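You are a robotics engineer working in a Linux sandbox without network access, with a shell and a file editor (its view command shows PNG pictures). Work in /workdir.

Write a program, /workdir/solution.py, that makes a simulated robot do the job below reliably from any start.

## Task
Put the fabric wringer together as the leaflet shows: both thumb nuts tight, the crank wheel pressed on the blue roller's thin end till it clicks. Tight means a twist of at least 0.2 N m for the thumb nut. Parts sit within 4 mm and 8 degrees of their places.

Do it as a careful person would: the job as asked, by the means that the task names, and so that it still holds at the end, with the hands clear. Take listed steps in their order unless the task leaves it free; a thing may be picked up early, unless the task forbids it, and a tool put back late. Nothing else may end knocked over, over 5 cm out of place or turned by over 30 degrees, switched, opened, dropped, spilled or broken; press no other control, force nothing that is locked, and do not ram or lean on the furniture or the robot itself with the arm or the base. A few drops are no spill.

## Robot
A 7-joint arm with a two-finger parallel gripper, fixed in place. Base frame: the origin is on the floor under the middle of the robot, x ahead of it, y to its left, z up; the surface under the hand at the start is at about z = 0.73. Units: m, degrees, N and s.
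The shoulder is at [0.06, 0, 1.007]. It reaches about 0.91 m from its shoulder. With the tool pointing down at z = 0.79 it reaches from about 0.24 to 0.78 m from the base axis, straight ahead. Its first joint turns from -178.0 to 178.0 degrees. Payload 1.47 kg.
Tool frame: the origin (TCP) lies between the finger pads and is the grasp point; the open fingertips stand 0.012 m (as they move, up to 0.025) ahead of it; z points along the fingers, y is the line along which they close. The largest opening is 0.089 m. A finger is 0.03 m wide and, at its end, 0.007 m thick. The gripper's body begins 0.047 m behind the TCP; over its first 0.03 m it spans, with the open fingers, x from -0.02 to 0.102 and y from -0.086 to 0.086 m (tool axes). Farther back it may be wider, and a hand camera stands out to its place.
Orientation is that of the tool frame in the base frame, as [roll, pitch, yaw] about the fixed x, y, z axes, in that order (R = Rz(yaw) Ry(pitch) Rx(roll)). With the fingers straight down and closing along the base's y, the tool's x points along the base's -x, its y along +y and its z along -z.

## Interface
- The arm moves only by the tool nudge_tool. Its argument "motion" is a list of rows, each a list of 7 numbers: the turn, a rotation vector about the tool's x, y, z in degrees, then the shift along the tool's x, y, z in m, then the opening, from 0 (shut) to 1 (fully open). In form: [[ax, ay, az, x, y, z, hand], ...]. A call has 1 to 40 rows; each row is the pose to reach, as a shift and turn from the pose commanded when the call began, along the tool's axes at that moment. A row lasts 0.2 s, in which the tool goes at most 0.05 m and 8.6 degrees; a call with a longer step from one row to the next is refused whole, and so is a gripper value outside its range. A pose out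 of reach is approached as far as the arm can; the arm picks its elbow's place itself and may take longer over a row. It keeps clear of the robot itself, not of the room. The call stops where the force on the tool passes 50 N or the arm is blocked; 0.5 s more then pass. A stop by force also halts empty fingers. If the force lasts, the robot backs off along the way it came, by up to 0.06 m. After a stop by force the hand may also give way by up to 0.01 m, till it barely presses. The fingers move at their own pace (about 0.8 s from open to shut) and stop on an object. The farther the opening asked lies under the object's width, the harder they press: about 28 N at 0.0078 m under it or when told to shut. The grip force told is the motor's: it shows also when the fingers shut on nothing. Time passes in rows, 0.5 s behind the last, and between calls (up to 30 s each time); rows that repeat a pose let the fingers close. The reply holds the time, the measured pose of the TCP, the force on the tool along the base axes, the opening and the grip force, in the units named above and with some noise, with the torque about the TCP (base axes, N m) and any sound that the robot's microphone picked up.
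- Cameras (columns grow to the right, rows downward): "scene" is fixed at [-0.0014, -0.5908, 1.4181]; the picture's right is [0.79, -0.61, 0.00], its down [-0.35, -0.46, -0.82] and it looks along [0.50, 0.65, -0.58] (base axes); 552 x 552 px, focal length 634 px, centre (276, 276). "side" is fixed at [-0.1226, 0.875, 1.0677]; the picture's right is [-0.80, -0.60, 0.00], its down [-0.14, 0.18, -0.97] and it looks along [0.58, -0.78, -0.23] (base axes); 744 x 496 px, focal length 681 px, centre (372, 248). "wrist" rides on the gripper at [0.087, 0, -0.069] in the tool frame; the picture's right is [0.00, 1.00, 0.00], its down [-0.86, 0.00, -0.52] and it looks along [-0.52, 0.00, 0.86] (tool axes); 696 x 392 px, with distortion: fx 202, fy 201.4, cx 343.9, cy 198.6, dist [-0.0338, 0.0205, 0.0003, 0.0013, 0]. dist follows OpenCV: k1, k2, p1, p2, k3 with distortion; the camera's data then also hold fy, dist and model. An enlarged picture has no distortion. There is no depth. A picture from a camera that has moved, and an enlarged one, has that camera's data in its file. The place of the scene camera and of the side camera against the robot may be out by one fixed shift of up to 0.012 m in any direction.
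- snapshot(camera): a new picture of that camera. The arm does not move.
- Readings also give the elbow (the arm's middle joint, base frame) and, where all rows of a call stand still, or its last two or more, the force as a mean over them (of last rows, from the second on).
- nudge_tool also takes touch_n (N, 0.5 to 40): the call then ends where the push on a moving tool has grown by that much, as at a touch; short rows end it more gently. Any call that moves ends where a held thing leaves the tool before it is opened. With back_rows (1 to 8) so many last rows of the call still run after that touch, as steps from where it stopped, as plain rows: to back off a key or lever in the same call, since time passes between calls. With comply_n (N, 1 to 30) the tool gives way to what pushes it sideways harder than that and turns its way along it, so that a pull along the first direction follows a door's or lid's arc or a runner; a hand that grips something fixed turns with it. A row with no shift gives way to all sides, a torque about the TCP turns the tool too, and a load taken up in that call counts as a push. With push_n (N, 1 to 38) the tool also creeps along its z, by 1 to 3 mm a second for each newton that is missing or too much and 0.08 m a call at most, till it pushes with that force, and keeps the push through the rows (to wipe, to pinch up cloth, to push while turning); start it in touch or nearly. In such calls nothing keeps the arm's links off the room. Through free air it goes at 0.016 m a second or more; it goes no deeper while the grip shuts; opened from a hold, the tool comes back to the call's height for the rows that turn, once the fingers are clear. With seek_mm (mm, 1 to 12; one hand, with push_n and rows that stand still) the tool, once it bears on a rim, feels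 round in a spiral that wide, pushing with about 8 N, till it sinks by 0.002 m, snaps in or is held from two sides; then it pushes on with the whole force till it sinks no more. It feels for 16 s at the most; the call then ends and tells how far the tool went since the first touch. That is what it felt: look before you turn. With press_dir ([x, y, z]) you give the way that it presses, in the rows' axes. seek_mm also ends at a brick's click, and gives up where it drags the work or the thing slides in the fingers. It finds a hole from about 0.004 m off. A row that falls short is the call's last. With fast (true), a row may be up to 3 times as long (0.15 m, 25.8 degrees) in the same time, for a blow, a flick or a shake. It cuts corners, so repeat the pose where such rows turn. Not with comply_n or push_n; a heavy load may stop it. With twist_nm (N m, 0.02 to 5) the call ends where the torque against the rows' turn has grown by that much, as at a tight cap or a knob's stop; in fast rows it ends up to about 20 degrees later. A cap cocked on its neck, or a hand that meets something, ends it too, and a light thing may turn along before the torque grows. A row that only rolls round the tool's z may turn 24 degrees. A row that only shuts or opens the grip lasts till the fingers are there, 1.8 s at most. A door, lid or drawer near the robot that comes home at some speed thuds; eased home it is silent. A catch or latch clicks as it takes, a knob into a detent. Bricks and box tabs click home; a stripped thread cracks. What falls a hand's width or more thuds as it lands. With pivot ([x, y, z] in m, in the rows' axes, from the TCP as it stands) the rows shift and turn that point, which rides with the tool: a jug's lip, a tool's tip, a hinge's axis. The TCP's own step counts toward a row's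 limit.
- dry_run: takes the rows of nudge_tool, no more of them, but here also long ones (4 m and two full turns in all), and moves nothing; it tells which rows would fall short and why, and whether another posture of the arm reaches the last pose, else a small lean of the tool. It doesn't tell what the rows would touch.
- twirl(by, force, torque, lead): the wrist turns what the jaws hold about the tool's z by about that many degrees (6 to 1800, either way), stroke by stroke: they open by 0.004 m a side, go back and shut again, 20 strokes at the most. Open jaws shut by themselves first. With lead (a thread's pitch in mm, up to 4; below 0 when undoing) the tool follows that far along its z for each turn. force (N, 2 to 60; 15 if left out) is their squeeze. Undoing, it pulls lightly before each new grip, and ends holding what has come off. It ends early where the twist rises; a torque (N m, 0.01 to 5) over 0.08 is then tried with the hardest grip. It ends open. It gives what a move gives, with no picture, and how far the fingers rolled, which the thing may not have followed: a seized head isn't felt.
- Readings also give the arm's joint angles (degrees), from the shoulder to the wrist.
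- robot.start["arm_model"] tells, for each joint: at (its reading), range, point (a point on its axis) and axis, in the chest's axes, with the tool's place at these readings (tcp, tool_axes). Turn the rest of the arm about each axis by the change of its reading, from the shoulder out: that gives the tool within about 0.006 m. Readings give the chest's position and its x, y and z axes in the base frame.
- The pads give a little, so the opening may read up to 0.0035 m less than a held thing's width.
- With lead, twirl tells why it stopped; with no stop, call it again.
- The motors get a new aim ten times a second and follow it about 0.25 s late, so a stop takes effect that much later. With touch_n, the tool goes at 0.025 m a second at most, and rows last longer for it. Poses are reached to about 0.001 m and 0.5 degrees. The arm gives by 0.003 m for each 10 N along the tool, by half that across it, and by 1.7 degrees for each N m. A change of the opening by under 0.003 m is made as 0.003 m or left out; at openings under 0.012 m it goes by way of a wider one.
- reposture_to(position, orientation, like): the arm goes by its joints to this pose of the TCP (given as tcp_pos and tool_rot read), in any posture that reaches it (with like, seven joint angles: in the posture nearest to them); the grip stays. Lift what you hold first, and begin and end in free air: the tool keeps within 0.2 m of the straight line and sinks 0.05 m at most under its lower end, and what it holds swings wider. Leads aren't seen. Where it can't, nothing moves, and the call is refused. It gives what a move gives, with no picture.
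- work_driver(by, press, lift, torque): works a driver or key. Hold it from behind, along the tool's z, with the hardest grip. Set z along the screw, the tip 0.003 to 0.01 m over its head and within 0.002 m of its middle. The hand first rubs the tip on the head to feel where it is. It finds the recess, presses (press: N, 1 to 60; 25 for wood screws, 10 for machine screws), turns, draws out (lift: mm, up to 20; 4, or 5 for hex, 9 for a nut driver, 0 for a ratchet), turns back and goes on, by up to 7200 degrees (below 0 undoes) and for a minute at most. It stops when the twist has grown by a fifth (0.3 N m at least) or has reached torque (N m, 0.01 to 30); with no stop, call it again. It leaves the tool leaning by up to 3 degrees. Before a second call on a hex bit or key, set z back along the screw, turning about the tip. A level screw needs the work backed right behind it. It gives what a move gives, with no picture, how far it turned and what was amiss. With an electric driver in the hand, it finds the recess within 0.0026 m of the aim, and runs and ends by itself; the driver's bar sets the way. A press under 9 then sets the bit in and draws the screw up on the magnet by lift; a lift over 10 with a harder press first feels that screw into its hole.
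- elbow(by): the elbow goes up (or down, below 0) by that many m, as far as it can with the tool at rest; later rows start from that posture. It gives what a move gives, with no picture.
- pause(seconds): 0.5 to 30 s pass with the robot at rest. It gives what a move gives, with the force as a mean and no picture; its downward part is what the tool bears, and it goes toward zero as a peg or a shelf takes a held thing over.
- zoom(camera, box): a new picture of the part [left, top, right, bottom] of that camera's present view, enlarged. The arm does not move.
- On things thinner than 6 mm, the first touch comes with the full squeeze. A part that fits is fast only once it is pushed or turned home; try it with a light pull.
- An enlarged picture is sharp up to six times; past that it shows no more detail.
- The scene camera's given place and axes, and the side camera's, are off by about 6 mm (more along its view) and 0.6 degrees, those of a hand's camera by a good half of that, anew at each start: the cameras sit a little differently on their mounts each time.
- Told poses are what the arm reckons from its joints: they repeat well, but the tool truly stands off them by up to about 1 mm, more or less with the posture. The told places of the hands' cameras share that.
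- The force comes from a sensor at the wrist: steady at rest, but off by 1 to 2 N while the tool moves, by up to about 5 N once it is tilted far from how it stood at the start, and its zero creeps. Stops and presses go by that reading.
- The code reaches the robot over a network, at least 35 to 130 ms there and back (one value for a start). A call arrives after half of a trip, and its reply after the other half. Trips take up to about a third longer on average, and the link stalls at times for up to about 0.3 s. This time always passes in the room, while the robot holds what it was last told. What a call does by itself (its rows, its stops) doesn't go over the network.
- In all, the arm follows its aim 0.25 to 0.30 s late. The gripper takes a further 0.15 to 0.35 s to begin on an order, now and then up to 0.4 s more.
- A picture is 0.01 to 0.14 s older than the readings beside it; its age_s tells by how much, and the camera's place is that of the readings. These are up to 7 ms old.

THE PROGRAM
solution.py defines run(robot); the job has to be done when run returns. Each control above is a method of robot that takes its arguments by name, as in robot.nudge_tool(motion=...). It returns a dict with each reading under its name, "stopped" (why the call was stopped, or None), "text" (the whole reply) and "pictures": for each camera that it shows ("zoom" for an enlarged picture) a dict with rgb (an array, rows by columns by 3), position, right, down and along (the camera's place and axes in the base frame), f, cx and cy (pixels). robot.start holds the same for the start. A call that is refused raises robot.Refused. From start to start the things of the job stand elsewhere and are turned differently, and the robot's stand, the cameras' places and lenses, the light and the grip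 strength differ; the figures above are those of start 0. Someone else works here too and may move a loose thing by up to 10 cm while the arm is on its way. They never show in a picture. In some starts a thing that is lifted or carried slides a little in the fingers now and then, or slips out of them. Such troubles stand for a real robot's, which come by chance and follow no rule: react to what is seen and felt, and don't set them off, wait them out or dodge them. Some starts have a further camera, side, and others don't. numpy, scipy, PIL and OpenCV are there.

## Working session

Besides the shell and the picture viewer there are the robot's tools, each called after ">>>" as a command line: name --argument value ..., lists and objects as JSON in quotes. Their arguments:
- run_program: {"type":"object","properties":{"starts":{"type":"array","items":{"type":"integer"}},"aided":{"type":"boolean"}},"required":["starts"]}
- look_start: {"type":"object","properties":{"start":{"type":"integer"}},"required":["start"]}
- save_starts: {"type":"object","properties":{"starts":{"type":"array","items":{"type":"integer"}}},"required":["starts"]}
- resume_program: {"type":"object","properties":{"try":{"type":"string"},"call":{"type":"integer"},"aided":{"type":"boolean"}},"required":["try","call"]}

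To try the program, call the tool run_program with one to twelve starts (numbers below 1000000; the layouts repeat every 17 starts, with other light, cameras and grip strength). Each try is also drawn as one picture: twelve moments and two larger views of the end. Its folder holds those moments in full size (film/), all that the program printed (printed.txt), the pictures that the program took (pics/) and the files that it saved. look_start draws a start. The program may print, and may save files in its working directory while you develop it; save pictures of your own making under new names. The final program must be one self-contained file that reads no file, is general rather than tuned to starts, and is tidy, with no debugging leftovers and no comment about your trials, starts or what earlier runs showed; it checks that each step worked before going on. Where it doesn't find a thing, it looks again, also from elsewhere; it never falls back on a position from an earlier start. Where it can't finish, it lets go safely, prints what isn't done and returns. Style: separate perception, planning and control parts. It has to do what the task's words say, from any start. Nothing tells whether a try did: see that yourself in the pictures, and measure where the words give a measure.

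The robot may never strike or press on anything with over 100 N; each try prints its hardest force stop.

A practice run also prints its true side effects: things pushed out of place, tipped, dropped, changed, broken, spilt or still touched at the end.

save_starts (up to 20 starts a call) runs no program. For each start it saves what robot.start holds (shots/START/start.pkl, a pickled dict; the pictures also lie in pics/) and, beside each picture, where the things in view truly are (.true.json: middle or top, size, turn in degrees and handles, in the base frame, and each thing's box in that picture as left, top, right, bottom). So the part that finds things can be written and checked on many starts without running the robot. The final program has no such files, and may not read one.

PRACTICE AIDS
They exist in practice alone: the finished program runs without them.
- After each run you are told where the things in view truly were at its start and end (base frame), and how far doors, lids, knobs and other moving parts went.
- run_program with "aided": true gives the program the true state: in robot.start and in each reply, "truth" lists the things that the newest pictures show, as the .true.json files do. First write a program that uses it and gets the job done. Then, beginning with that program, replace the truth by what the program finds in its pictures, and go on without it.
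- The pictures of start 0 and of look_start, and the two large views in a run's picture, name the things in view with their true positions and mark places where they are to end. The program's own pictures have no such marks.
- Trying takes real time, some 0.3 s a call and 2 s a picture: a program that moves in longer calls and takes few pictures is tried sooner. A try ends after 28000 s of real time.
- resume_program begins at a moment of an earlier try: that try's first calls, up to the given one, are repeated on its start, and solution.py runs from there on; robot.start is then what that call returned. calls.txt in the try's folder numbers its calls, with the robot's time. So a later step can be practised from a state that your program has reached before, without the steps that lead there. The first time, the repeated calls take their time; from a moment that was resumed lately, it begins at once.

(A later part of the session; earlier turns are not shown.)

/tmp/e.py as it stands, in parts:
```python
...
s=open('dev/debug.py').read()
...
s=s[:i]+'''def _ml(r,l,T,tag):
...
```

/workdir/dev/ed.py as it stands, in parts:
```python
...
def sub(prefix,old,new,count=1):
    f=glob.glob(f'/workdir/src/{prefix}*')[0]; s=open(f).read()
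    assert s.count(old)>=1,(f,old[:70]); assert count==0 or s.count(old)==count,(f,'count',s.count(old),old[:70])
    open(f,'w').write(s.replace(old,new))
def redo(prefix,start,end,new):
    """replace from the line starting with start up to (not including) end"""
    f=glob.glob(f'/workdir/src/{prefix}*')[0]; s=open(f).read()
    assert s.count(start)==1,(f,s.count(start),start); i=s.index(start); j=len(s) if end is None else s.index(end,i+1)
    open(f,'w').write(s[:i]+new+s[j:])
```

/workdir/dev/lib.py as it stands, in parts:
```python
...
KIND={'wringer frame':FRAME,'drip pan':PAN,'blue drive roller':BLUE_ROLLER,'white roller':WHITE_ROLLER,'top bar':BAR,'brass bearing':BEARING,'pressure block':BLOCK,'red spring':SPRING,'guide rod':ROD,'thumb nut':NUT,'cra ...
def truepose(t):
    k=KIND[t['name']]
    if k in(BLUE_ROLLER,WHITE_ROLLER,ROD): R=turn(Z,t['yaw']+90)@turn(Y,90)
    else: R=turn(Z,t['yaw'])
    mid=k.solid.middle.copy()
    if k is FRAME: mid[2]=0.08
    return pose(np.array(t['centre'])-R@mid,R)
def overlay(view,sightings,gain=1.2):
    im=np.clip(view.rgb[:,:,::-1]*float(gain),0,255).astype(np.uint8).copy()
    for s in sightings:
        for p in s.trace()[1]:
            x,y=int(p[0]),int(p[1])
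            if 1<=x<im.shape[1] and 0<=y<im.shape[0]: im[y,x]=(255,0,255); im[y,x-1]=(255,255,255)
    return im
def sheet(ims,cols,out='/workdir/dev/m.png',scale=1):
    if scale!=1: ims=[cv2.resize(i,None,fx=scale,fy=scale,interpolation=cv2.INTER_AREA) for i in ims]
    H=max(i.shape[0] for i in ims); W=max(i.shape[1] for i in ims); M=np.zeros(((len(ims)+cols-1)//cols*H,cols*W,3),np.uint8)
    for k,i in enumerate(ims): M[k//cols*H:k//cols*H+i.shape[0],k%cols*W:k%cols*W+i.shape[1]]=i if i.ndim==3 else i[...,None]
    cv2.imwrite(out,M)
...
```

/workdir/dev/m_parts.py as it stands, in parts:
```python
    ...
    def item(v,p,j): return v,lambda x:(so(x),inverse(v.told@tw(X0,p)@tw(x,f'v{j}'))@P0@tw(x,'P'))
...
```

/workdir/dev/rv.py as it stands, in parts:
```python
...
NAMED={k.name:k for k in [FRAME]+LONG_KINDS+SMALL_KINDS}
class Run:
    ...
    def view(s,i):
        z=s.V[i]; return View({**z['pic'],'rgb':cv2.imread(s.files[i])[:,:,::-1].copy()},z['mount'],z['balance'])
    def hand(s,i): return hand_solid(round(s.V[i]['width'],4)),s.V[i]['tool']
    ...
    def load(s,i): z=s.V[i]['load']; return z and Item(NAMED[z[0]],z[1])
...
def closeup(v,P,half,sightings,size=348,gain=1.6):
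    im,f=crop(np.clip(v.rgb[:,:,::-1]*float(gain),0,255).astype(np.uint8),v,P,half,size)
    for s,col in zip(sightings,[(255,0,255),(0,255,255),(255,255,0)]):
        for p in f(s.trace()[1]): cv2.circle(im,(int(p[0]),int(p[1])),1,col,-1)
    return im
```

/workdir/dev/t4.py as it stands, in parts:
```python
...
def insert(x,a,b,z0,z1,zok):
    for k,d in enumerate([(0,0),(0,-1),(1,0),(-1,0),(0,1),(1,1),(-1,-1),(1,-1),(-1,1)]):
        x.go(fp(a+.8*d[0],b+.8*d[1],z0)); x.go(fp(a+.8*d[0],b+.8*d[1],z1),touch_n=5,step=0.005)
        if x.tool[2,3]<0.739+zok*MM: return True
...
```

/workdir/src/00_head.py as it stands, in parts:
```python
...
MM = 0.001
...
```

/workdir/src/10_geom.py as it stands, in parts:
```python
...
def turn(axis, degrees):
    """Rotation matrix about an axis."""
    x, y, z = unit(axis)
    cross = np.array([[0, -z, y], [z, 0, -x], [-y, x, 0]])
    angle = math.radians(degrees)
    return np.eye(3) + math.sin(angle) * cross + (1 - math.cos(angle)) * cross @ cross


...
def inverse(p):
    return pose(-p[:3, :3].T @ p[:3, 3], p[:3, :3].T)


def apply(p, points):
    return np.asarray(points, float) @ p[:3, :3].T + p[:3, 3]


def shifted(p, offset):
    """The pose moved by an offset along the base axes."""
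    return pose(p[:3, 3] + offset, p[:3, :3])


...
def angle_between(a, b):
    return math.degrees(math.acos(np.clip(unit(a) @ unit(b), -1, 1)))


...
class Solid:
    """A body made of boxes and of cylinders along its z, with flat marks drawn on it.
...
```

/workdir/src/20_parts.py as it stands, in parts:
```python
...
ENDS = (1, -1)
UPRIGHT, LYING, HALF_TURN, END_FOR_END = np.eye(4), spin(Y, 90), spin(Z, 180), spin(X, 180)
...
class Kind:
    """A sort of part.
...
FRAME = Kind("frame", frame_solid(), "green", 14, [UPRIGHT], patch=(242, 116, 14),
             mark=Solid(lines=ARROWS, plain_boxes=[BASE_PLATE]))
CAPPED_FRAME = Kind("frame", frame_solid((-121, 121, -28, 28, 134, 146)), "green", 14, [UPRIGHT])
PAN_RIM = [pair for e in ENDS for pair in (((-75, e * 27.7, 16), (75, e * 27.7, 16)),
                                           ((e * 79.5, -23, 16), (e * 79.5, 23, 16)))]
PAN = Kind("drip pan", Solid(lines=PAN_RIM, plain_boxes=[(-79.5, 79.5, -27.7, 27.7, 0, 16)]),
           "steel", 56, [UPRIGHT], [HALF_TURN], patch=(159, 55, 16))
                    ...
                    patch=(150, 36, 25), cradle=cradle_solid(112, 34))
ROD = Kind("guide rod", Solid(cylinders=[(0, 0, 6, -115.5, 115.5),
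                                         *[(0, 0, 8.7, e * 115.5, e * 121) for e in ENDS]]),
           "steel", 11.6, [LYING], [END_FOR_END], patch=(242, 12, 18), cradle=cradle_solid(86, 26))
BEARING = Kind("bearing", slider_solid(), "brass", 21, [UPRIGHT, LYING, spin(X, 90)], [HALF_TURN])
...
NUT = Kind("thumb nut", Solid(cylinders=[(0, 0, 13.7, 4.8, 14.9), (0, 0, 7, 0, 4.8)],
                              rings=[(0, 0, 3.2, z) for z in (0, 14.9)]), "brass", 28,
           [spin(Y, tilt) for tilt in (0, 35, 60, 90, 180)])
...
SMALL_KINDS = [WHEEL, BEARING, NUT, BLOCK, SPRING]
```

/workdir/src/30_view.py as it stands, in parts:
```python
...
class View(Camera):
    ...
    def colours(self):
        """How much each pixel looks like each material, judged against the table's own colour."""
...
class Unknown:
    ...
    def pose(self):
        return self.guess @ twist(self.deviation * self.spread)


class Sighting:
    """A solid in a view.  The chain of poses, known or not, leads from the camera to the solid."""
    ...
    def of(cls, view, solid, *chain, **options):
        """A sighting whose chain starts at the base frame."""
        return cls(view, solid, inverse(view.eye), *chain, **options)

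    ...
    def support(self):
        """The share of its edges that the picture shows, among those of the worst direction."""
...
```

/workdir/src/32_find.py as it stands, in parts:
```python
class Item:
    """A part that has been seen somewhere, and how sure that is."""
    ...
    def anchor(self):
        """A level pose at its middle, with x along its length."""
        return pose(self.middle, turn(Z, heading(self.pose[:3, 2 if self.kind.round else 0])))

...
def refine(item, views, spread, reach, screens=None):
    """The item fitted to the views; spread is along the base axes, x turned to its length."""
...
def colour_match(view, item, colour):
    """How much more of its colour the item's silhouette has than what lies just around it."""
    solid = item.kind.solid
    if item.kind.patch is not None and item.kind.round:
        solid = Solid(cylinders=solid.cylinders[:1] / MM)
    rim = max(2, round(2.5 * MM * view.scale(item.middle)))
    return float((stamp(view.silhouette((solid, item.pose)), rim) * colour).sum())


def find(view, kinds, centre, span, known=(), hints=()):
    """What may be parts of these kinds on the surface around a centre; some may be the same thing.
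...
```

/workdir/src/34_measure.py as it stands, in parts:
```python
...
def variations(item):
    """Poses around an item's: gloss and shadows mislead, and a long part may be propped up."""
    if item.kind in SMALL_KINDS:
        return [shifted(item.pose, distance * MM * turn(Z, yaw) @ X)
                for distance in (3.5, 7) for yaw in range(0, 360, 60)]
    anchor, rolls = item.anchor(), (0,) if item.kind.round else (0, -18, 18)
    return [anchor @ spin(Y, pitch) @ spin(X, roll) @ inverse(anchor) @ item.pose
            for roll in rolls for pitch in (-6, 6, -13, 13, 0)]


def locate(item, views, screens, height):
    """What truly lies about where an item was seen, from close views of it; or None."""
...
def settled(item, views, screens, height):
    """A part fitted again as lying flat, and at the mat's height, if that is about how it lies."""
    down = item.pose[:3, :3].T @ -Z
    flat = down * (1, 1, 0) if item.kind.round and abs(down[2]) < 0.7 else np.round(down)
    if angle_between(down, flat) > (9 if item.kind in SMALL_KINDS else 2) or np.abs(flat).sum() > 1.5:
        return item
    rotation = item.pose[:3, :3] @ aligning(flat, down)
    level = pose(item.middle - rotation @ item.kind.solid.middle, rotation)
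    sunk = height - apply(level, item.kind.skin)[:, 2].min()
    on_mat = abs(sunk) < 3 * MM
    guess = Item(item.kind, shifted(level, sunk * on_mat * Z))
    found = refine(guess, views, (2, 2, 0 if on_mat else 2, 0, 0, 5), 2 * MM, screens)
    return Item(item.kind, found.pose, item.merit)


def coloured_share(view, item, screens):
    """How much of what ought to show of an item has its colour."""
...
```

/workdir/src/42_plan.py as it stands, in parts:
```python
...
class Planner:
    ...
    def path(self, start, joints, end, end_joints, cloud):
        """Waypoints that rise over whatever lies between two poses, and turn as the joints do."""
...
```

```bash
cd /workdir && for s in 2 7 14 16; do echo == $s; grep -E "confirm|locate|SETBACK|inspect|survey" runs/028_start$s/log.txt | cut -c1-170 | sed 's/  */ /g'; done
```

```text
== 2
28 51s survey bar95 wheel92 nut88 spring85 block85 block82 roller82 spring81 bearing81 roller80 bearing79 nut77 pan75 rod63 rod61
34 64s locate ('crank wheel', 0.84)
34 64s confirm crank wheel pic9 [1. 0.3 1.3][-2. 0.9 -0. ] up 1.0 z 0.0 true[-1.5 -0.9 12.3] tilt0
40 71s locate ('drip pan', 0.85)
40 71s confirm drip pan pic11 [-2.5 -1.7 -0. ][0. 0. 0.2] up 1.0 z 0.0 true[-1. 0.1 -0.3] tilt0
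46 76s locate ('guide rod', 0.7)
46 76s confirm guide rod pic13 [ 9.4 -2.4 -0.6][ 0.1 -0. -0. ] up 0.0 z 8.7 true[-3.1 -0.3 9. ] tilt90
53 90s locate ('guide rod', 0.74)
53 90s confirm guide rod pic15 [ 1.9 -0.9 -0.5][ 0.1 -0. 0. ] up 0.0 z 15.8 true[-0.8 -0.3 1.9] tilt90
59 100s locate ('spring', 0.97)
59 100s confirm spring pic17 [-1.9 -2.5 -8.8][0.3 0.5 0. ] up 1.0 z -8.8 true[ 0.5 -0.1 -0.6] tilt0
65 106s locate ('spring', 0.98)
65 106s confirm spring pic19 [0.1 0.5 0. ][0.2 0.1 0. ] up 1.0 z 0.0 true[-0.3 -0.4 -0.3] tilt0
71 113s locate ('thumb nut', 0.93)
71 113s confirm thumb nut pic21 [-0.5 -0.5 0.5][0.6 0.2 0. ] up 1.0 z 0.0 true[-0.1 0.6 -0.8] tilt0
77 119s locate ('pressure block', 0.95)
77 119s confirm pressure block pic23 [-0.1 -0.6 0.2][-0.1 -1.3 0.8] up 1.0 z 0.0 true[-0.3 -0.5 -0.3] tilt0
83 127s locate ('bearing', 0.99)
83 127s confirm bearing pic25 [ 0.9 -0. 0. ][-0.2 -0.5 -0.3] up 1.0 z 0.0 true[-0.2 -0.5 -0.3] tilt0
89 134s locate ('thumb nut', 0.91)
89 134s confirm thumb nut pic27 [-0.5 0.6 0.2][-0.3 -0.1 -0. ] up 1.0 z 0.0 true[ 0.9 0.1 -0.8] tilt0
89 134s inspect bearing
95 144s locate ('bearing', 0.74)
95 144s confirm bearing pic29 [ 0.4 -0.4 0.8][ 0.2 -0.5 -0.1] up 1.0 z 0.0 true[ 0. 0.3 -0.3] tilt0
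101 154s locate ('pressure block', 0.96)
101 154s confirm pressure block pic31 [ 0.3 -0.7 0.4][-0. -0.8 0.8] up 1.0 z 0.0 true[ 0.1 0.7 -0.3] tilt0
107 161s locate ('white roller', 0.83)
107 161s confirm white roller pic33 [-0.7 0.9 -0.4][ 0.1 -0. -0. ] up 0.0 z 25.0 true[ 0.1 -0.4 -0.3] tilt90
113 165s locate ('blue roller', 0.9)
113 165s confirm blue roller pic35 [-1.8 0.1 1. ][-0.1 -0. 0. ] up 0.0 z 25.0 true[ 0.1 -0.6 -0.3] tilt90
119 171s locate ('top bar', 0.89)
119 171s confirm top bar pic37 [ 0.3 -0.4 -0. ][0. 0. 0.1] up 1.0 z 0.0 true[ 0.3 0.8 -0.3] tilt0
== 7
28 48s survey wheel90 nut89 bar88 spring86 pan85 nut84 block82 roller81 bearing78 bearing78 roller70 rod70 block69 spring68 rod64
34 60s locate ('crank wheel', 0.77)
34 60s confirm crank wheel pic9 [1.2 1.6 1.3][ 0.5 -0.5 0. ] up 1.0 z 0.0 true[-0.3 -0.7 12.4] tilt0
40 69s locate ('drip pan', 0.83)
40 69s confirm drip pan pic11 [ 3.9 -0.8 -0.2][ 0. 0. -0.4] up 1.0 z 0.0 true[ 0.8 0.9 -0.2] tilt0
46 75s locate ('guide rod', 0.69)
46 75s confirm guide rod pic13 [ 1.2 -1.1 -0. ][ 0.3 -0. -0. ] up 0.0 z 17.2 true[-0.3 -0.2 0.6] tilt90
52 82s locate ('guide rod', 0.6)
52 82s confirm guide rod pic15 [ 2.2 -0.5 0. ][ 0.4 0. -0. ] up -0.0 z 16.1 true[-0.7 -0.9 1.7] tilt90
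58 91s locate ('thumb nut', 0.95)
58 91s confirm thumb nut pic17 [ 0.3 -0.7 0.5][ 0.6 -0.2 0. ] up 1.0 z 0.0 true[-0.4 -1. -0.7] tilt0
64 99s locate ('bearing', 0.84)
64 99s confirm bearing pic19 [ 0.1 -0.2 0.3][-0. -0.1 -0.5] up 1.0 z 0.0 true[ 0.3 -0.9 -0.2] tilt0
70 105s locate ('bearing', 0.94)
70 105s confirm bearing pic21 [-1.1 0.6 -0.1][ 0.5 0.4 -1.4] up 1.0 z 0.0 true[-0.4 -0.3 -0.2] tilt0
76 116s locate ('pressure block', 0.96)
76 116s confirm pressure block pic23 [ -0.2 -11. 21.4][-144.4 -3.4 1.1] up 1.0 z 0.0 true[ 1. -0.3 -0.2] tilt0
82 123s locate ('pressure block', 0.95)
82 123s confirm pressure block pic25 [-1. -0.3 -0.2][ 0.5 0.7 -1.1] up 1.0 z 0.0 true[ 0.2 -0.4 -0.2] tilt0
88 128s locate ('thumb nut', 0.91)
88 128s confirm thumb nut pic27 [-0.5 0.1 -0.2][ 0.5 0.5 -0. ] up 1.0 z 0.0 true[ 0.2 -0.5 -0.7] tilt0
94 135s locate ('spring', 0.98)
94 135s confirm spring pic29 [-0. -0.5 0. ][-0.2 -0. -0. ] up 1.0 z 0.0 true[ 0.4 -0.7 -0.2] tilt0
100 143s locate ('white roller', 0.9)
100 143s confirm white roller pic31 [-0.9 0.4 -0.8][ 0. -0. 0.] up 0.0 z 25.1 true[ 0.4 -0.5 -0.3] tilt90
106 148s locate ('blue roller', 0.9)
106 148s confirm blue roller pic33 [-0.9 -0.3 1. ][-0.1 -0. 0. ] up 0.0 z 24.5 true[ 0.7 -0.3 0.3] tilt90
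112 156s locate ('spring', 0.9)
112 156s confirm spring pic35 [ 6.2 -5.4 -0.3][-5.1 0.1 0. ] up -0.0 z 0.3 true[-1. 1.3 -2.5] tilt90
112 156s inspect spring
118 162s locate ('spring', 0.94)
118 162s confirm spring pic37 [ 1.7 -0.1 2. ][0.3 0. 0. ] up -0.0 z -1.4 true[ 0.3 -0.2 -0.8] tilt90
124 170s locate ('top bar', 0.98)
124 170s confirm top bar pic39 [-0.3 -0.4 0.1][0. 0. 0.1] up 1.0 z 0.0 true[ 0.2 0.3 -0.2] tilt0
== 14
28 49s survey bar96 wheel90 nut89 roller84 pan83 bearing82 block82 spring79 block79 spring76 bearing75 roller72 rod66 rod64 nut54
34 61s locate ('crank wheel', 0.76)
34 61s confirm crank wheel pic9 [-2.4 0.6 0.5][0.2 0.2 0. ] up 1.0 z 0.0 true[ 0.3 -1.6 12.5] tilt0
40 70s locate ('drip pan', 0.93)
40 70s confirm drip pan pic11 [ 7.8 0.2 -5.7][ 0. -0. 0.4] up 1.0 z -3.8 true[ 1.2 -2.2 3.7] tilt0
46 77s locate ('guide rod', 0.76)
46 77s confirm guide rod pic13 [0.1 0.5 1.1][-0.3 -0. 0. ] up 0.0 z 18.2 true[ 1.6 -0.3 -0.3] tilt90
52 84s locate ('guide rod', 0.67)
52 84s confirm guide rod pic15 [2.2 0.5 0.4][-0.3 -0. -0. ] up 0.0 z 16.3 true[ 1.6 -0.9 1.6] tilt90
58 93s locate ('thumb nut', 0.84)
58 93s confirm thumb nut pic17 [0.6 1.8 0.3][-0. 0.3 -0. ] up 1.0 z 0.0 true[ 1. 0.2 -0.6] tilt0
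64 111s locate ('spring', 0.98)
64 111s confirm spring pic19 [ 0.2 1. -0.2][0.2 0.6 0. ] up 1.0 z 0.0 true[ 1.6 -1.8 -0.1] tilt0
72 125s locate ('thumb nut', 0.73)
72 125s confirm thumb nut pic21 [10.2 7.1 18.4][135.6 -2.1 0. ] up 0.0 z 4.0 true[ 3.2 3. -0.2] tilt90
72 125s inspect thumb nut
78 134s locate ('thumb nut', 0.58)
78 134s confirm thumb nut pic23 [ 4. -1.7 -2.1][ 0. -0. 0.] up 0.0 z -0.0 true[3.7 5.6 3.9] tilt90
86 150s locate ('bearing', 0.91)
86 150s confirm bearing pic25 [-1.4 -0.8 0.4][-1. -0.2 -0.2] up 1.0 z 0.0 true[ 0. 0.6 -0.1] tilt0
92 158s locate ('pressure block', 0.82)
92 158s confirm pressure block pic27 [1.2 1.1 0.1][ 0.5 -0.1 -0.1] up 1.0 z 0.0 true[ 0.7 0.7 -0.1] tilt0
98 167s locate ('spring', 0.97)
98 167s confirm spring pic29 [-0.1 -0.1 -0.2][0.7 0.1 0. ] up 1.0 z 0.0 true[ 0.7 1.1 -0.1] tilt0
104 174s locate ('pressure block', 0.94)
104 174s confirm pressure block pic31 [-0.1 1.1 0.1][-0. -0.5 0.1] up 1.0 z 0.0 true[ 0.4 -0.3 -0.1] tilt0
110 184s locate ('bearing', 0.89)
110 184s confirm bearing pic33 [1. 0.8 0.6][-0.3 0. 0.5] up 1.0 z 0.0 true[ 0.5 -0.2 -0.1] tilt0
116 194s locate ('white roller', 0.8)
116 194s confirm white roller pic35 [-0.6 -0.6 -1.1][ 0. -0. -0.] up 0.0 z 25.2 true[-0.1 -0.3 -0.3] tilt90
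122 201s locate ('blue roller', 0.81)
122 201s confirm blue roller pic37 [-1. 0.9 0.6][-0.1 -0. 0. ] up 0.0 z 24.6 true[ 0.2 -0.3 0.3] tilt90
128 208s locate ('top bar', 0.79)
128 208s confirm top bar pic39 [-0.3 -2. -0.2][0. 0. 0.1] up 1.0 z 0.0 true[-1.1 -0.2 -0.1] tilt0
== 16
37 66s survey bar95 pan93 wheel91 nut91 spring85 block85 block82 roller82 roller80 rod79 bearing78 bearing75 spring72 rod70 nut59
43 80s locate ('crank wheel', 0.82)
43 80s confirm crank wheel pic12 [-0.4 0. 1.2][-0.2 -0.6 0. ] up 1.0 z 0.0 true[-0.5 0.6 11.3] tilt0
49 86s locate ('drip pan', 0.91)
49 86s confirm drip pan pic14 [ 0.5 1.8 -0.5][0. 0. 0.2] up 1.0 z 0.0 true[-0.4 1.3 -1.3] tilt0
55 93s locate ('pressure block', 0.92)
55 93s confirm pressure block pic16 [ 0.2 -1.6 -0.1][ 0.3 -0.6 0.4] up 1.0 z 0.0 true[-1. 0.2 -1.3] tilt0
61 101s locate ('guide rod', 0.68)
61 101s confirm guide rod pic18 [-1.2 -0.9 0.8][ 0.1 -0. 0. ] up 0.0 z 18.6 true[ 0.4 0.7 -1.9] tilt90
67 108s locate ('guide rod', 0.72)
67 108s confirm guide rod pic20 [-0. -0.9 0.8][-0.3 -0. 0. ] up 0.0 z 17.8 true[-0.1 1.2 -1.1] tilt90
73 119s locate ('bearing', 0.96)
73 119s confirm bearing pic22 [-0.5 0. 0.7][ 0.6 -0.1 -0.4] up 1.0 z 0.0 true[ 0.1 0.6 -1.3] tilt0
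79 133s locate ('thumb nut', 0.86)
79 133s confirm thumb nut pic24 [ 0. -1.9 0. ][-0. -0.2 -0. ] up 1.0 z 0.0 true[-0.4 -0.4 -1.8] tilt0
85 139s locate ('spring', 0.98)
85 139s confirm spring pic26 [ 0.2 -0.8 -0. ][ 0.2 0.2 -0. ] up 1.0 z 0.0 true[-0.2 0.3 -1.3] tilt0
91 147s locate ('thumb nut', 0.93)
91 147s confirm thumb nut pic28 [ 6.6 -9.9 -1. ][-56.9 -11.6 -0. ] up 0.53 z -0.5 true[-0.5 0.4 -1.7] tilt57
91 147s inspect thumb nut
97 152s locate ('thumb nut', 0.96)
97 152s confirm thumb nut pic30 [ 0.2 -0.3 -0. ][-0.1 0.2 0. ] up 0.53 z -0.5 true[-0.2 0.1 -1.8] tilt57
103 161s locate ('spring', 0.98)
103 161s confirm spring pic32 [ 0.6 -2.9 -0.2][-0.5 -0.1 0. ] up 1.0 z 0.0 true[-1.1 0.4 -1.3] tilt0
109 169s locate ('pressure block', 0.96)
109 169s confirm pressure block pic34 [ 0.2 0.3 -0.1][-0.5 -0.4 0.2] up 1.0 z 0.0 true[-0.1 0.3 -1.3] tilt0
116 182s locate ('bearing', 0.92)
116 182s confirm bearing pic36 [ 0. -0.9 0.5][-0.4 0. 0.6] up 1.0 z 0.0 true[-0.6 0.1 -1.3] tilt0
122 189s locate ('white roller', 0.86)
122 189s confirm white roller pic38 [-0.8 -0.5 -0.6][ 0.1 -0. -0. ] up 0.0 z 25.4 true[-1.6 0.3 -1.7] tilt90
128 195s locate ('blue roller', 0.85)
128 195s confirm blue roller pic40 [-1. 0.6 0.8][-0.1 -0. 0. ] up 0.0 z 25.2 true[-0.7 -0.6 -1.5] tilt90
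134 200s locate ('top bar', 0.83)
134 200s confirm top bar pic42 [-0.7 0.3 -1.3][ 0. 0. -0.1] up 1.0 z 0.0 true[-1.3 0.4 -1.3] tilt0
```

```bash
cd /workdir && cat dev/lib.py dev/rv.py dev/ed.py dev/ctx.sh dev/resume.sh dev/p1.py; ls dev
```

```text
import sys,glob,time,pickle,json; sys.path.insert(0,'/workdir/dev')
for _f in sorted(glob.glob('/workdir/src/*.py')): exec(compile(open(_f).read(),_f,'exec'))
from data import *
np.set_printoptions(precision=2,suppress=True,linewidth=170)
KIND={'wringer frame':FRAME,'drip pan':PAN,'blue drive roller':BLUE_ROLLER,'white roller':WHITE_ROLLER,'top bar':BAR,'brass bearing':BEARING,'pressure block':BLOCK,'red spring':SPRING,'guide rod':ROD,'thumb nut':NUT,'crank wheel':WHEEL}
def truepose(t):
    k=KIND[t['name']]
    if k in(BLUE_ROLLER,WHITE_ROLLER,ROD): R=turn(Z,t['yaw']+90)@turn(Y,90)
    else: R=turn(Z,t['yaw'])
    mid=k.solid.middle.copy()
    if k is FRAME: mid[2]=0.08
    return pose(np.array(t['centre'])-R@mid,R)
def overlay(view,sightings,gain=1.2):
    im=np.clip(view.rgb[:,:,::-1]*float(gain),0,255).astype(np.uint8).copy()
    for s in sightings:
        for p in s.trace()[1]:
            x,y=int(p[0]),int(p[1])
            if 1<=x<im.shape[1] and 0<=y<im.shape[0]: im[y,x]=(255,0,255); im[y,x-1]=(255,255,255)
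    return im
def sheet(ims,cols,out='/workdir/dev/m.png',scale=1):
    if scale!=1: ims=[cv2.resize(i,None,fx=scale,fy=scale,interpolation=cv2.INTER_AREA) for i in ims]
    H=max(i.shape[0] for i in ims); W=max(i.shape[1] for i in ims); M=np.zeros(((len(ims)+cols-1)//cols*H,cols*W,3),np.uint8)
    for k,i in enumerate(ims): M[k//cols*H:k//cols*H+i.shape[0],k%cols*W:k%cols*W+i.shape[1]]=i if i.ndim==3 else i[...,None]
    cv2.imwrite(out,M)
def label(im,t): cv2.putText(im,str(t),(3,14),0,.5,(255,255,0),1); return im
exec(open('/workdir/dev/lib.py').read())
NAMED={k.name:k for k in [FRAME]+LONG_KINDS+SMALL_KINDS}
class Run:
    def __init__(s,name):
        s.d=glob.glob(f'/workdir/runs/{name}*')[0]; s.V=pickle.load(open(s.d+'/views.pkl','rb')); s.files=sorted(glob.glob(s.d+'/pics/*_zoom.png'),key=lambda f:int(f.split('/')[-1].split("_")[0]))[-len(s.V):]
    def view(s,i):
        z=s.V[i]; return View({**z['pic'],'rgb':cv2.imread(s.files[i])[:,:,::-1].copy()},z['mount'],z['balance'])
    def hand(s,i): return hand_solid(round(s.V[i]['width'],4)),s.V[i]['tool']
    def fitted(s,i): return [(NAMED[n].room,s.V[i]['frame']@p) for n,p in s.V[i]['fitted']]
    def load(s,i): z=s.V[i]['load']; return z and Item(NAMED[z[0]],z[1])
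def crop(im,v,P,half,size=348):
    c=v.project(P); h=half*v.scale(P); k=size/(2*h)
    return cv2.warpAffine(im,np.array([[k,0,size/2-k*(c[0]-.5)],[0,k,size/2-k*(c[1]-.5)]]),(size,size),flags=cv2.INTER_CUBIC),lambda p:(p-c)*k+size/2
def closeup(v,P,half,sightings,size=348,gain=1.6):
    im,f=crop(np.clip(v.rgb[:,:,::-1]*float(gain),0,255).astype(np.uint8),v,P,half,size)
    for s,col in zip(sightings,[(255,0,255),(0,255,255),(255,255,0)]):
        for p in f(s.trace()[1]): cv2.circle(im,(int(p[0]),int(p[1])),1,col,-1)
    return im
import glob
def sub(prefix,old,new,count=1):
    f=glob.glob(f'/workdir/src/{prefix}*')[0]; s=open(f).read()
    assert s.count(old)>=1,(f,old[:70]); assert count==0 or s.count(old)==count,(f,'count',s.count(old),old[:70])
    open(f,'w').write(s.replace(old,new))
def redo(prefix,start,end,new):
    """replace from the line starting with start up to (not including) end"""
    f=glob.glob(f'/workdir/src/{prefix}*')[0]; s=open(f).read()
    assert s.count(start)==1,(f,s.count(start),start); i=s.index(start); j=len(s) if end is None else s.index(end,i+1)
    open(f,'w').write(s[:i]+new+s[j:])
# usage: ctx.sh run pattern before after
grep -m${5:-1} -B${3:-8} -A${4:-4} "$2" /workdir/runs/$1/log.txt | cut -c1-170
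cd /workdir; python - "$@" <<'X'
import sys,pickle,glob,base64
d=glob.glob(f'/workdir/runs/{sys.argv[1]}')[0]; S=pickle.load(open(d+'/states.pkl','rb')); n=int(sys.argv[2])
open('dev/_resume.py','w').write(f"\nimport base64\n_D.resume=_pickle.loads(base64.b64decode({base64.b64encode(S[n])!r})); _D.n={n}\n"+(open(sys.argv[3]).read() if len(sys.argv)>3 else ''))
X
bash dev/build.sh dev/_resume.py
exec(open('/workdir/dev/lib.py').read())
PP=pickle.load(open('/workdir/dev/poses.pkl','rb')); Ms=pickle.load(open('/workdir/dev/mounts.pkl','rb'))
def tilt(T): return angle_between(T[:3,2],-Z)
def world(s):
    J=load(s); st=pickle.load(open(f'/workdir/shots/{s}/start.pkl','rb')); B=Bench(.739); B.place_frame(truepose(J['truth'][0]),.739); M=np.array(J['M'])
    for t in J['truth'][1:]:
        k=KIND[t['name']]; p=truepose(t)
        if k.patch is None and t['tilt']:
            R=M[:3,:3]@turn(Y,-t['tilt']); p=pose(np.array(t['centre'])-R@k.solid.middle,R); p[2,3]+=0.73-apply(p,k.skin)[:,2].min()
        B.loose.append(Item(k,p))
    B.note_layout(); return B,Planner(Kinematics(st),B,np.array([.087,0,-.069]))
if __name__=='__main__':
  for s in map(int,sys.argv[1:]):
    B,P=world(s); out=[]; t0=time.time()
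    for step in LEAFLET:
        k=step.kind; txt=k.name.split()[-1][:3]
        items=[i for i in B.loose if i.kind is k]
        for rnd in range(4):
            plans=[(P.plan_fitting(i,step),i) for i in items]; good=[p for p in plans if p[0]]
            if good: break
            i=items[0]; sp=P.plan_shifting(i) if k.patch is None else None
            if not sp: break
            txt+=f'<shift {sp.cost:.1f} t{tilt(sp.pick):.0f}>{tilt(sp.goal@sp.grip.pose):.0f}>'; i.pose=sp.goal
        if not good: out.append(txt+' NONE'); B.loose.remove(items[0]); B.fitted.append((k,step.seats[0])); continue
        p,i=min(good,key=lambda p:p[0].cost); a,b=tilt(p.pick),tilt(p.goal@p.grip.pose)
        out.append(f'{txt}{p.cost:.1f}'+(f'(t{a:.0f}>{b:.0f})' if a+b>1 else '')+(f'd{p.drop*1e3:.0f}' if k in(ROD,) or(k is BLOCK and p.drop) else '')+('n' if p.opening-p.grip.width<.01 else ''))
        B.loose.remove(i); B.fitted.append((k,step.seats[0]))
    print(s,f'{time.time()-t0:.0f}s',*out,flush=True)
_resume.py
a.py
build.sh
c1.py
cal1.py
col1.py
ctx.sh
d2
d3
data.py
debug.py
dims.py
dump.py
e1.py
e2.py
e3.py
ed.py
f1.py
f2.py
k1.py
lay.py
lay2.py
lay3.py
lib.py
m.png
m0.png
m2.png
m3.png
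m4.png
m_frame.py
m_frame2.py
m_frame3.py
m_parts.py
meas.py
mont.py
mounts.pkl
p1.py
poses.pkl
q1.py
q2.py
q3.py
q4.py
q5.py
q6.py
q7.py
resume.sh
rv.py
scenes.png
slides.py
t1.py
t2.py
t3.py
t30.py
t4.py
t5.py
t6.py
t7.py
t8.py
tlib.py
trun.py
wrists.png
x_frame.pkl
x_frame2.pkl
x_frame3.pkl
xc.py
xlib.py
```

```bash
cd /workdir && cat > dev/g1.py <<'E'
exec(open('/workdir/dev/rv.py').read())
def case(name,i):
    R=Run(name); S=pickle.load(open(R.d+'/states.pkl','rb')); k,p,n=S[i]; item=Item(NAMED[k],p)
    idx=list(range(i-n+1,i+1)); views=[R.view(j) for j in idx]
    scr=[]
    for j in idx:
        loose=[Item(NAMED[a],b) for a,b,c in R.V[j]['loose']]
        scr.append([R.hand(j),(FRAME.solid,R.V[j]['frame']),*[l.body for l in loose if not(l.kind is item.kind and np.allclose(l.pose,p))]])
    T=[t for t in R.V[i]['truth'] if KIND.get(t['name']) is item.kind]; t=min(T,key=lambda t:np.linalg.norm(t['centre']-item.middle))
    return item,views,scr,R.V[i]['height'],t
if __name__=='__main__':
    ims=[]
    for a in sys.argv[1:]:
        name,i=a.split(':'); item,views,scr,h,t=case(name,int(i)); s=locate(item,views,scr,h)
        print(a,s.merit,(t['centre']-s.middle)*1e3)
        for v,sc in zip(views,scr): ims.append(overlay(v,[Sighting.of(v,*s.body,screens=sc)],1.2))
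    sheet(ims,2)
E
OMP_NUM_THREADS=1 python dev/g1.py 028_start2:13 028_start14:23 028_start14:11
```

```text
028_start2:13 0.6958693626364781 [-3.09 -0.33  8.99]
028_start14:23 0.5843614169733253 [3.73 5.59 3.91]
028_start14:11 0.9322461941628154 [ 1.15 -2.24  3.74]
```

View /workdir/dev/m.png

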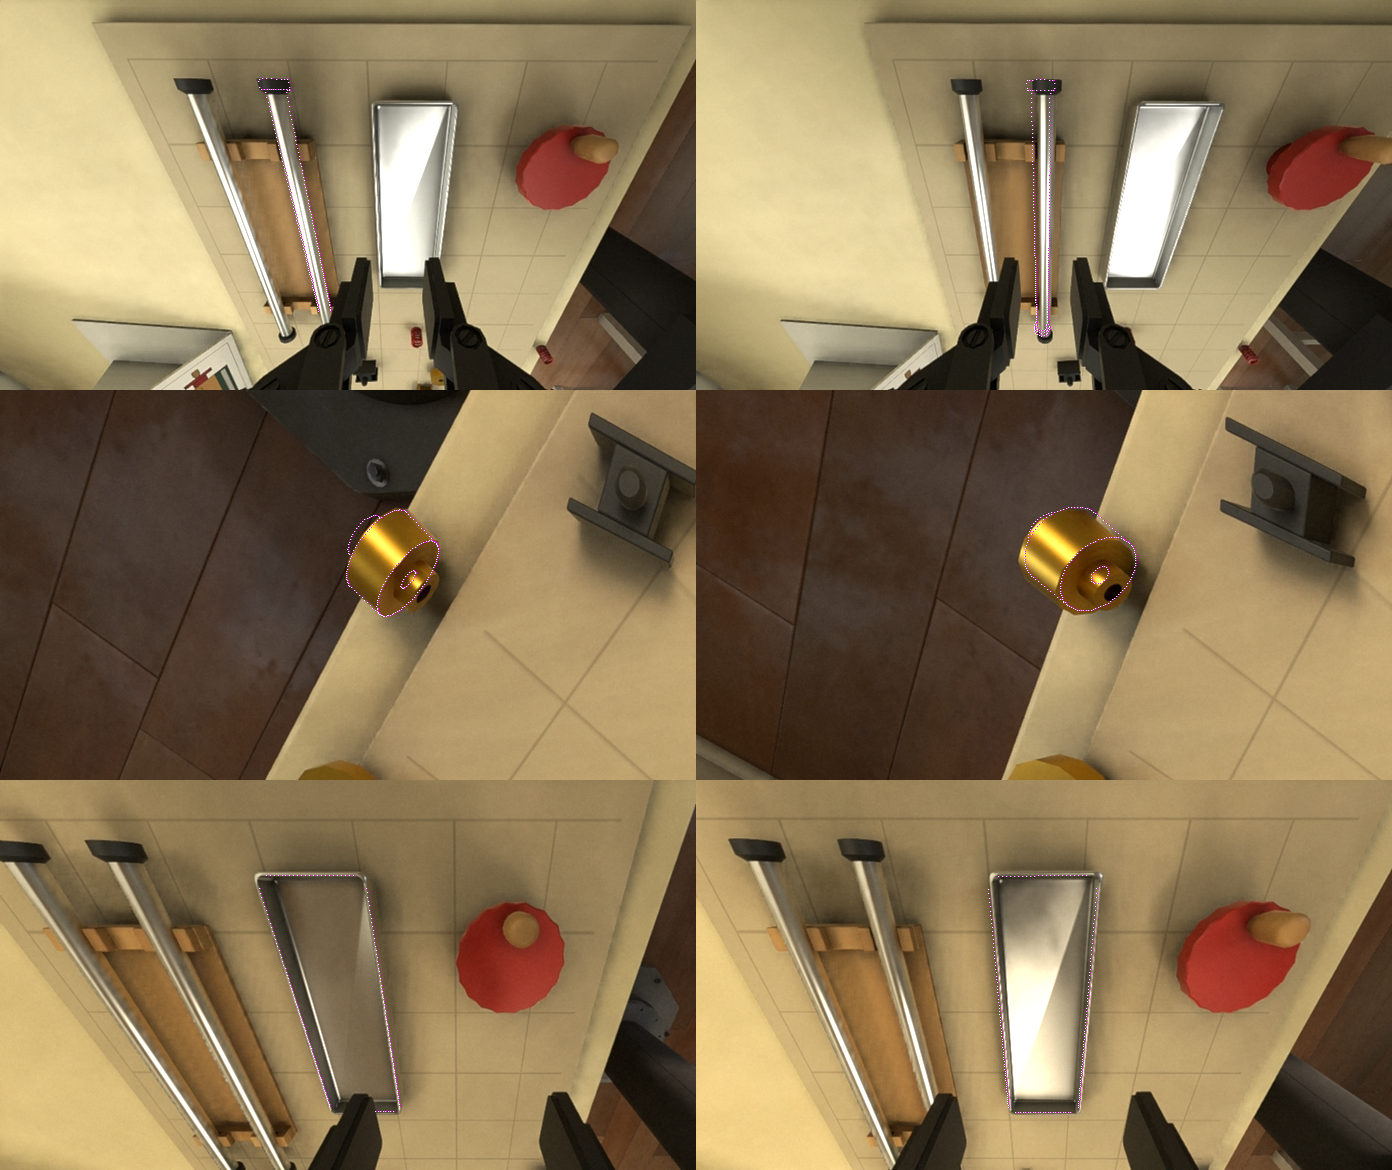

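```bash
cd /workdir && cat > dev/g2.py <<'E'
exec(open('/workdir/dev/g1.py').read().split("if __name__")[0])
kinds=sys.argv[1].split(','); 
for d in sorted(glob.glob('/workdir/runs/028_*')):
    name=d.split('/')[-1]; S=pickle.load(open(d+'/states.pkl','rb')); out=[]
    for i,(k,p,n) in S.items():
        if not any(q in k for q in kinds): continue
        item,views,scr,h,t=case(name,i); t0=time.time(); s=locate(item,views,scr,h)
        if s is None: out.append(f'{i}:{k[-3:]} None'); continue
        e=(t['centre']-s.middle)*1e3; e[2]-=(0.739-h)*1e3+(12.5 if k=='crank wheel' else 0)
        out.append(f"{i}:{s.kind.name[-3:]} m{s.merit*100:.0f} xy{np.hypot(*e[:2]):.1f} z{e[2]:.1f} a{angle_between(s.pose[:3,2],Z)-t['tilt']:.0f} {time.time()-t0:.0f}s")
    print(name[4:],' | '.join(out),flush=True)
E
cat > dev/g3.py <<'E'
exec(open('/workdir/dev/g1.py').read().split("if __name__")[0])
ims=[]
for a in sys.argv[1:]:
    name,i=a.split(':'); item,views,scr,h,t=case(name,int(i))
    tp=truepose(t); tp=max((tp@l for l in item.kind.likenesses),key=lambda p:p[:3,2]@item.pose[:3,2]); tp[2,3]+=h-.739
    s=refine(Item(item.kind,tp),views,(1,1,.3,0,0,.3),1.5*MM,scr)
    print(a,s.merit,(t['centre']-s.middle)*1e3,[round(Sighting.of(v,*s.body,screens=sc).support(),2) for v,sc in zip(views,scr)],[round(coloured_share(v,s,sc),2) for v,sc in zip(views,scr)])
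    for v,sc in zip(views,scr):
        for e in (1,-1):
            P=apply(s.pose,(0,0,e*.1)) if item.kind.round else apply(s.pose,(e*.07,0,.016))
            ims.append(closeup(v,P,.035,[Sighting.of(v,*s.body,screens=sc)],gain=1.1))
sheet(ims,4)
E
OMP_NUM_THREADS=1 python dev/g3.py 028_start2:13 028_start7:15 028_start14:11;  OMP_NUM_THREADS=1 python dev/g2.py rod,pan
```

```text
028_start2:13 0.6838161668311775 [ 1.19 -0.61 -0.36] [0.79, 0.6] [0.74, 0.8]
028_start7:15 0.5538990531399074 [-0.4  -0.9  -0.05] [0.63, 0.5] [0.76, 0.81]
028_start14:11 0.5463716152165844 [ 0.32 -0.15 -0.34] [0.23, 0.84] [0.67, 0.99]
start14 11:pan m93 xy2.5 z3.8 a0 2s | 13:rod m76 xy1.6 z-0.2 a0 2s | 15:rod m67 xy1.8 z1.7 a0 2s
start16 14:pan m91 xy1.4 z0.0 a0 0s | 18:rod m68 xy0.8 z-0.6 a0 3s | 20:rod m72 xy1.2 z0.2 a0 2s
start2 11:pan m85 xy1.0 z0.0 a0 0s | 13:rod m70 xy3.1 z9.3 a0 2s | 15:rod m74 xy0.8 z2.2 a0 2s
start4 11:pan m89 xy3.7 z4.2 a0 0s | 13:rod m77 xy2.1 z-0.9 a-0 2s | 15:rod m63 xy0.3 z1.4 a0 2s
start5 14:pan m70 xy3.0 z4.2 a0 3s | 16:rod m78 xy1.9 z-1.8 a0 2s | 20:rod m68 xy1.7 z-0.4 a0 2s
start7 11:pan m83 xy1.2 z0.0 a0 1s | 13:rod m69 xy0.4 z0.8 a0 3s | 15:rod m60 xy1.1 z1.9 a0 3s
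```

View /workdir/dev/m.png

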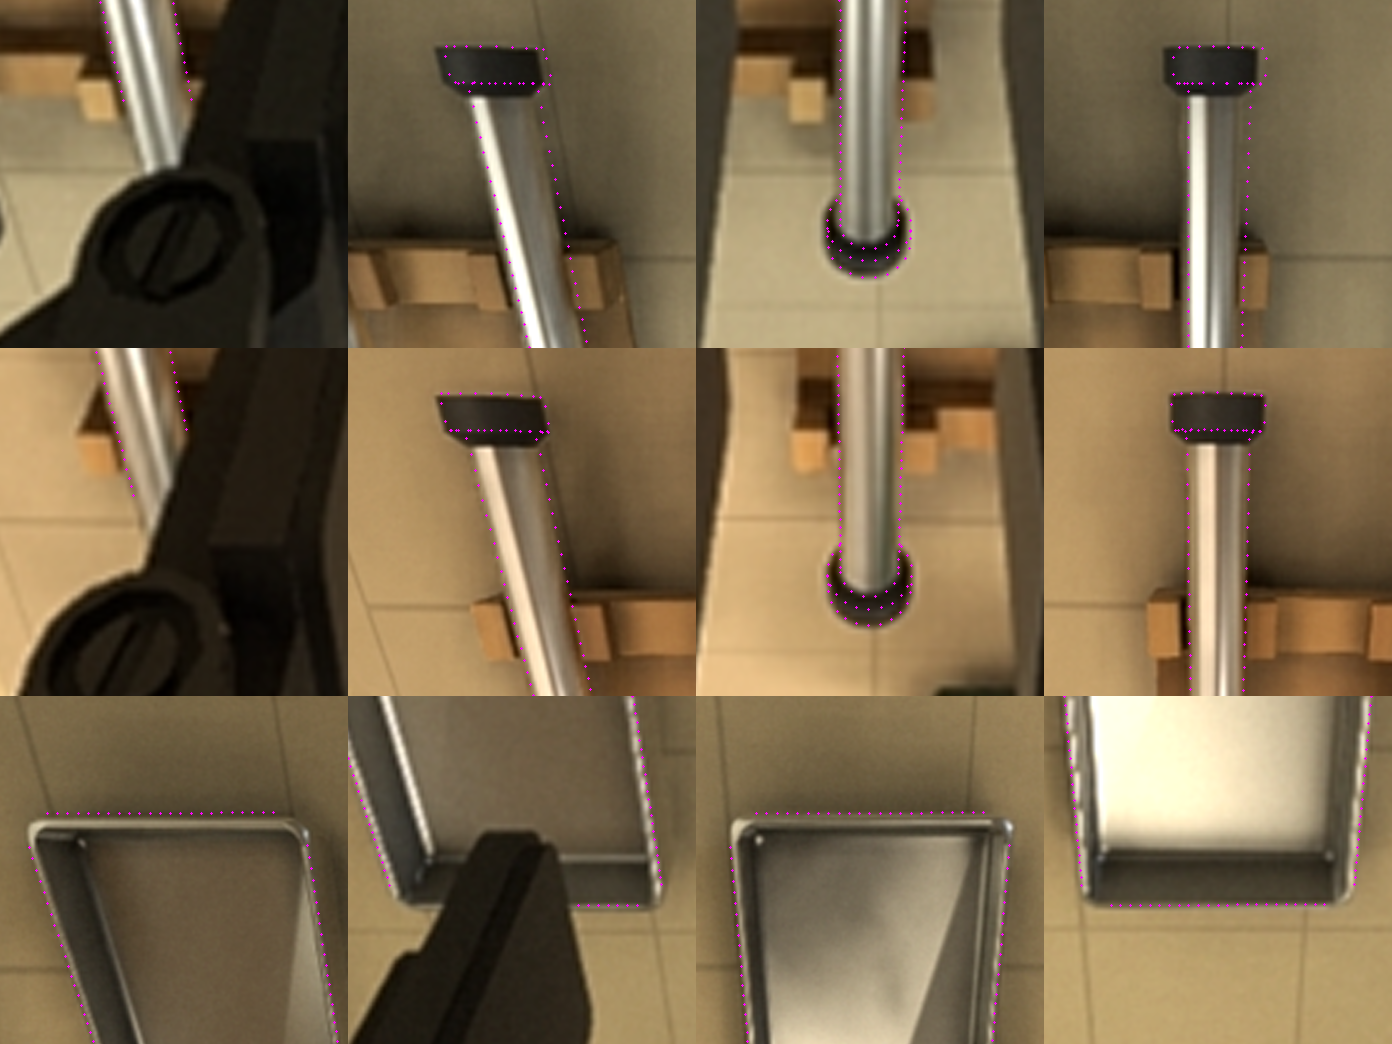

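```bash
cd /workdir && cat > /tmp/e.py <<'E'
import sys; sys.path.insert(0,'/workdir/dev')
from ed import *
sub('20','''ROD = Kind("guide rod", Solid(cylinders=[(0, 0, 6, -115.5, 115.5),
                                         *[(0, 0, 8.7, e * 115.5, e * 121) for e in ENDS]]),
''','''ROD_ENDS = [(0, 0, r, e * a, e * b) for e in ENDS for r, a, b in ((6, 95, 115.5), (8.7, 115.5, 121))]
ROD = Kind("guide rod", Solid(cylinders=ROD_ENDS, plain_cylinders=[(0, 0, 6, -115.5, 115.5)]),
''')
sub('32','''        solid = Solid(cylinders=solid.cylinders[:1] / MM)''','''        solid = Solid(cylinders=[max(solid.cylinders / MM, key=lambda c: c[2] * (c[4] - c[3]))])''')
E
python /tmp/e.py; OMP_NUM_THREADS=1 python dev/g2.py rod; grep -h '"drip pan"' -A25 shots/0/pics/*scene.true.json | tr -d ' \n' | cut -c1-300
```

```text
start14 13:rod m63 xy1.5 z0.5 a0 2s | 15:rod m69 xy1.9 z1.1 a0 2s
start16 18:rod m61 xy0.2 z1.3 a0 2s | 20:rod m80 xy1.2 z-0.2 a0 2s
start2 13:rod m70 xy1.2 z1.4 a0 2s | 15:rod m73 xy0.6 z1.4 a0 2s
start4 13:rod m67 xy1.1 z1.2 a0 2s | 15:rod m72 xy1.0 z-0.4 a0 2s
start5 16:rod m68 xy0.8 z1.0 a0 2s | 20:rod m75 xy1.1 z0.6 a0 2s
start7 13:rod m68 xy0.4 z0.4 a0 2s | 15:rod m64 xy1.2 z1.1 a0 2s
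{"time_s":0.0,"things":[{"name":"wringerframe","centre":[0.499,0.102,0.819],"size":[0.242,0.116,0.16],"yaw":-90.0,"tilt":0,"foot_top_z":[0.739,0.899],"box":[194,210,330,362]},{"name":"drippan","centre":[0.438,-0.228,0.747],"size":[0.16,0.056,0.016],"yaw":-90.0,"tilt":0,"foot_top_z":[0.739,0.755],"bo
```

```bash
cd /workdir && cat > /tmp/e.py <<'E'
import sys; sys.path.insert(0,'/workdir/dev')
from ed import *
redo('20','PAN_RIM =','PAN = Kind','''PAN_RIM = [pair for e in ENDS for x, y in ((79.3, 27.5), (77, 25.2))
           for pair in (((-75, e * y, 16), (75, e * y, 16)), ((e * x, -23, 16), (e * x, 23, 16)))]
''')
sub('34','''    if item.kind in SMALL_KINDS:
        return [shifted(item.pose, distance * MM * turn(Z, yaw) @ X)
                for distance in (3.5, 7) for yaw in range(0, 360, 60)]
''','''    if item.kind in SMALL_KINDS:
        flipped = item.anchor() @ HALF_TURN @ inverse(item.anchor()) @ item.pose
        return [shifted(start, distance * MM * turn(Z, yaw) @ X) for distance in (3.5, 7)
                for start in (item.pose, flipped) for yaw in range(0, 360, 60)]
''')
sub('34',"on_mat = abs(sunk) < 3 * MM","on_mat = abs(sunk) < (3 if item.kind in SMALL_KINDS else 5) * MM")
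E
python /tmp/e.py; OMP_NUM_THREADS=1 python dev/g2.py pan,nut
```

```text
start14 11:pan m57 xy0.4 z0.0 a0 4s | 17:nut m84 xy1.1 z-0.4 a0 1s | 21:nut m85 xy0.5 z0.1 a0 3s | 23:nut m58 xy6.7 z4.0 a-0 4s
start16 14:pan m68 xy2.0 z0.0 a0 4s | 24:nut m86 xy0.5 z-0.4 a0 1s | 28:nut m93 xy0.6 z-0.4 a1 1s | 30:nut m96 xy0.2 z-0.5 a1 0s
start2 11:pan m67 xy1.3 z0.0 a0 4s | 21:nut m93 xy0.6 z-0.5 a0 1s | 27:nut m91 xy0.9 z-0.5 a0 1s
start4 11:pan m73 xy1.5 z0.0 a0 4s | 19:nut m74 xy1.8 z-0.4 a0 4s | 21:nut m87 xy1.2 z-0.4 a0 1s
start5 14:pan m56 xy2.1 z-0.0 a0 3s | 22:nut m93 xy1.6 z-0.5 a0 1s | 24:nut m95 xy1.5 z-0.4 a0 1s
start7 11:pan m66 xy0.5 z0.0 a0 4s | 17:nut m95 xy1.1 z-0.4 a0 1s | 27:nut m91 xy0.6 z-0.4 a0 1s
```

```bash
cd /workdir && cat > /tmp/e.py <<'E'
import sys; sys.path.insert(0,'/workdir/dev')
from ed import *
redo('20','PAN_RIM =','PAN = Kind','''PAN_RIM = [pair for e in ENDS for pair in (((-75, e * 27.5, 16), (75, e * 27.5, 16)),
                                           ((e * 79, -23, 16), (e * 79, 23, 16)))]
''')
E
python /tmp/e.py; cat > /tmp/t.py <<'E'
exec(open('/workdir/dev/g1.py').read().split("if __name__")[0])
item,views,scr,h,t=case('028_start14',21); good=locate(item,views,scr,h)
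item,views,scr,h,t=case('028_start14',23)
s=refine(good,views,(3,3,3,8,8,8),3*MM,scr); print(s.merit,(t['centre']-s.middle)*1e3,s.pose[:3,2],[coloured_share(v,s,c) for v,c in zip(views,scr)],h,t['centre'])
for v,c in zip(views,scr):
    for g in find(v,[NUT,BEARING],item.middle*(1,1,0)+h*Z,.1,c,[item]): print(g.kind.name,round(g.merit,2),(t['centre']-g.middle)*1e3,g.pose[:3,2])
sheet([closeup(v,s.middle,.03,[Sighting.of(v,*s.body)],gain=1.2) for v in views]+[(v.colours['brass']*255).astype(np.uint8)[:348,200:548] for v in views],4)
E
OMP_NUM_THREADS=1 python /tmp/t.py;  OMP_NUM_THREADS=1 python dev/g2.py pan
```

```text
0.5622832683914788 [-0.94  1.46  0.45] [-0.74 -0.67 -0.01] [0.9320787787437439, 0.9691739082336426] 0.7391103121030861 [0.364, 0.216, 0.743]
thumb nut 0.7 [ 0.12 -2.42 -8.53] [-0.69 -0.46  0.56]
thumb nut 0.55 [ 1.17 -1.35 -8.91] [ 0.89  0.46 -0.01]
thumb nut 0.73 [ 3.48  3.8  -0.5 ] [ 0.74  0.67 -0.01]
bearing 0.51 [ 2.48 -1.55 -5.61] [-0.01  0.03  1.  ]
bearing 0.5 [  2.41  -3.21 -10.53] [ 0.47  0.88 -0.01]
thumb nut 0.51 [-1.16 -2.86 -5.27] [-0.56 -0.19  0.8 ]
thumb nut 0.45 [-1.08 -3.44 -7.87] [-0.84 -0.18  0.52]
thumb nut 0.65 [ 1.85 -2.62 -7.92] [0.76 0.65 0.02]
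thumb nut 0.5 [ 1.42  3.38 -2.47] [ 0.    0.01 -1.  ]
thumb nut 0.77 [2.63 4.6  0.27] [0.74 0.67 0.  ]
bearing 0.5 [-0.51 -1.51 -5.72] [-0.   -0.01  1.  ]
bearing 0.43 [-0.62 -2.21 -7.14] [0.97 0.23 0.01]
bearing 0.46 [  0.37  -5.58 -11.35] [0.27 0.96 0.01]
start14 11:pan m84 xy3.5 z0.0 a0 1s
start16 14:pan m95 xy1.9 z0.0 a0 1s
start2 11:pan m87 xy0.9 z0.0 a0 0s
start4 11:pan m90 xy0.4 z0.0 a0 0s
start5 14:pan m71 xy2.8 z0.0 a0 2s
start7 11:pan m86 xy2.9 z0.0 a0 2s
```

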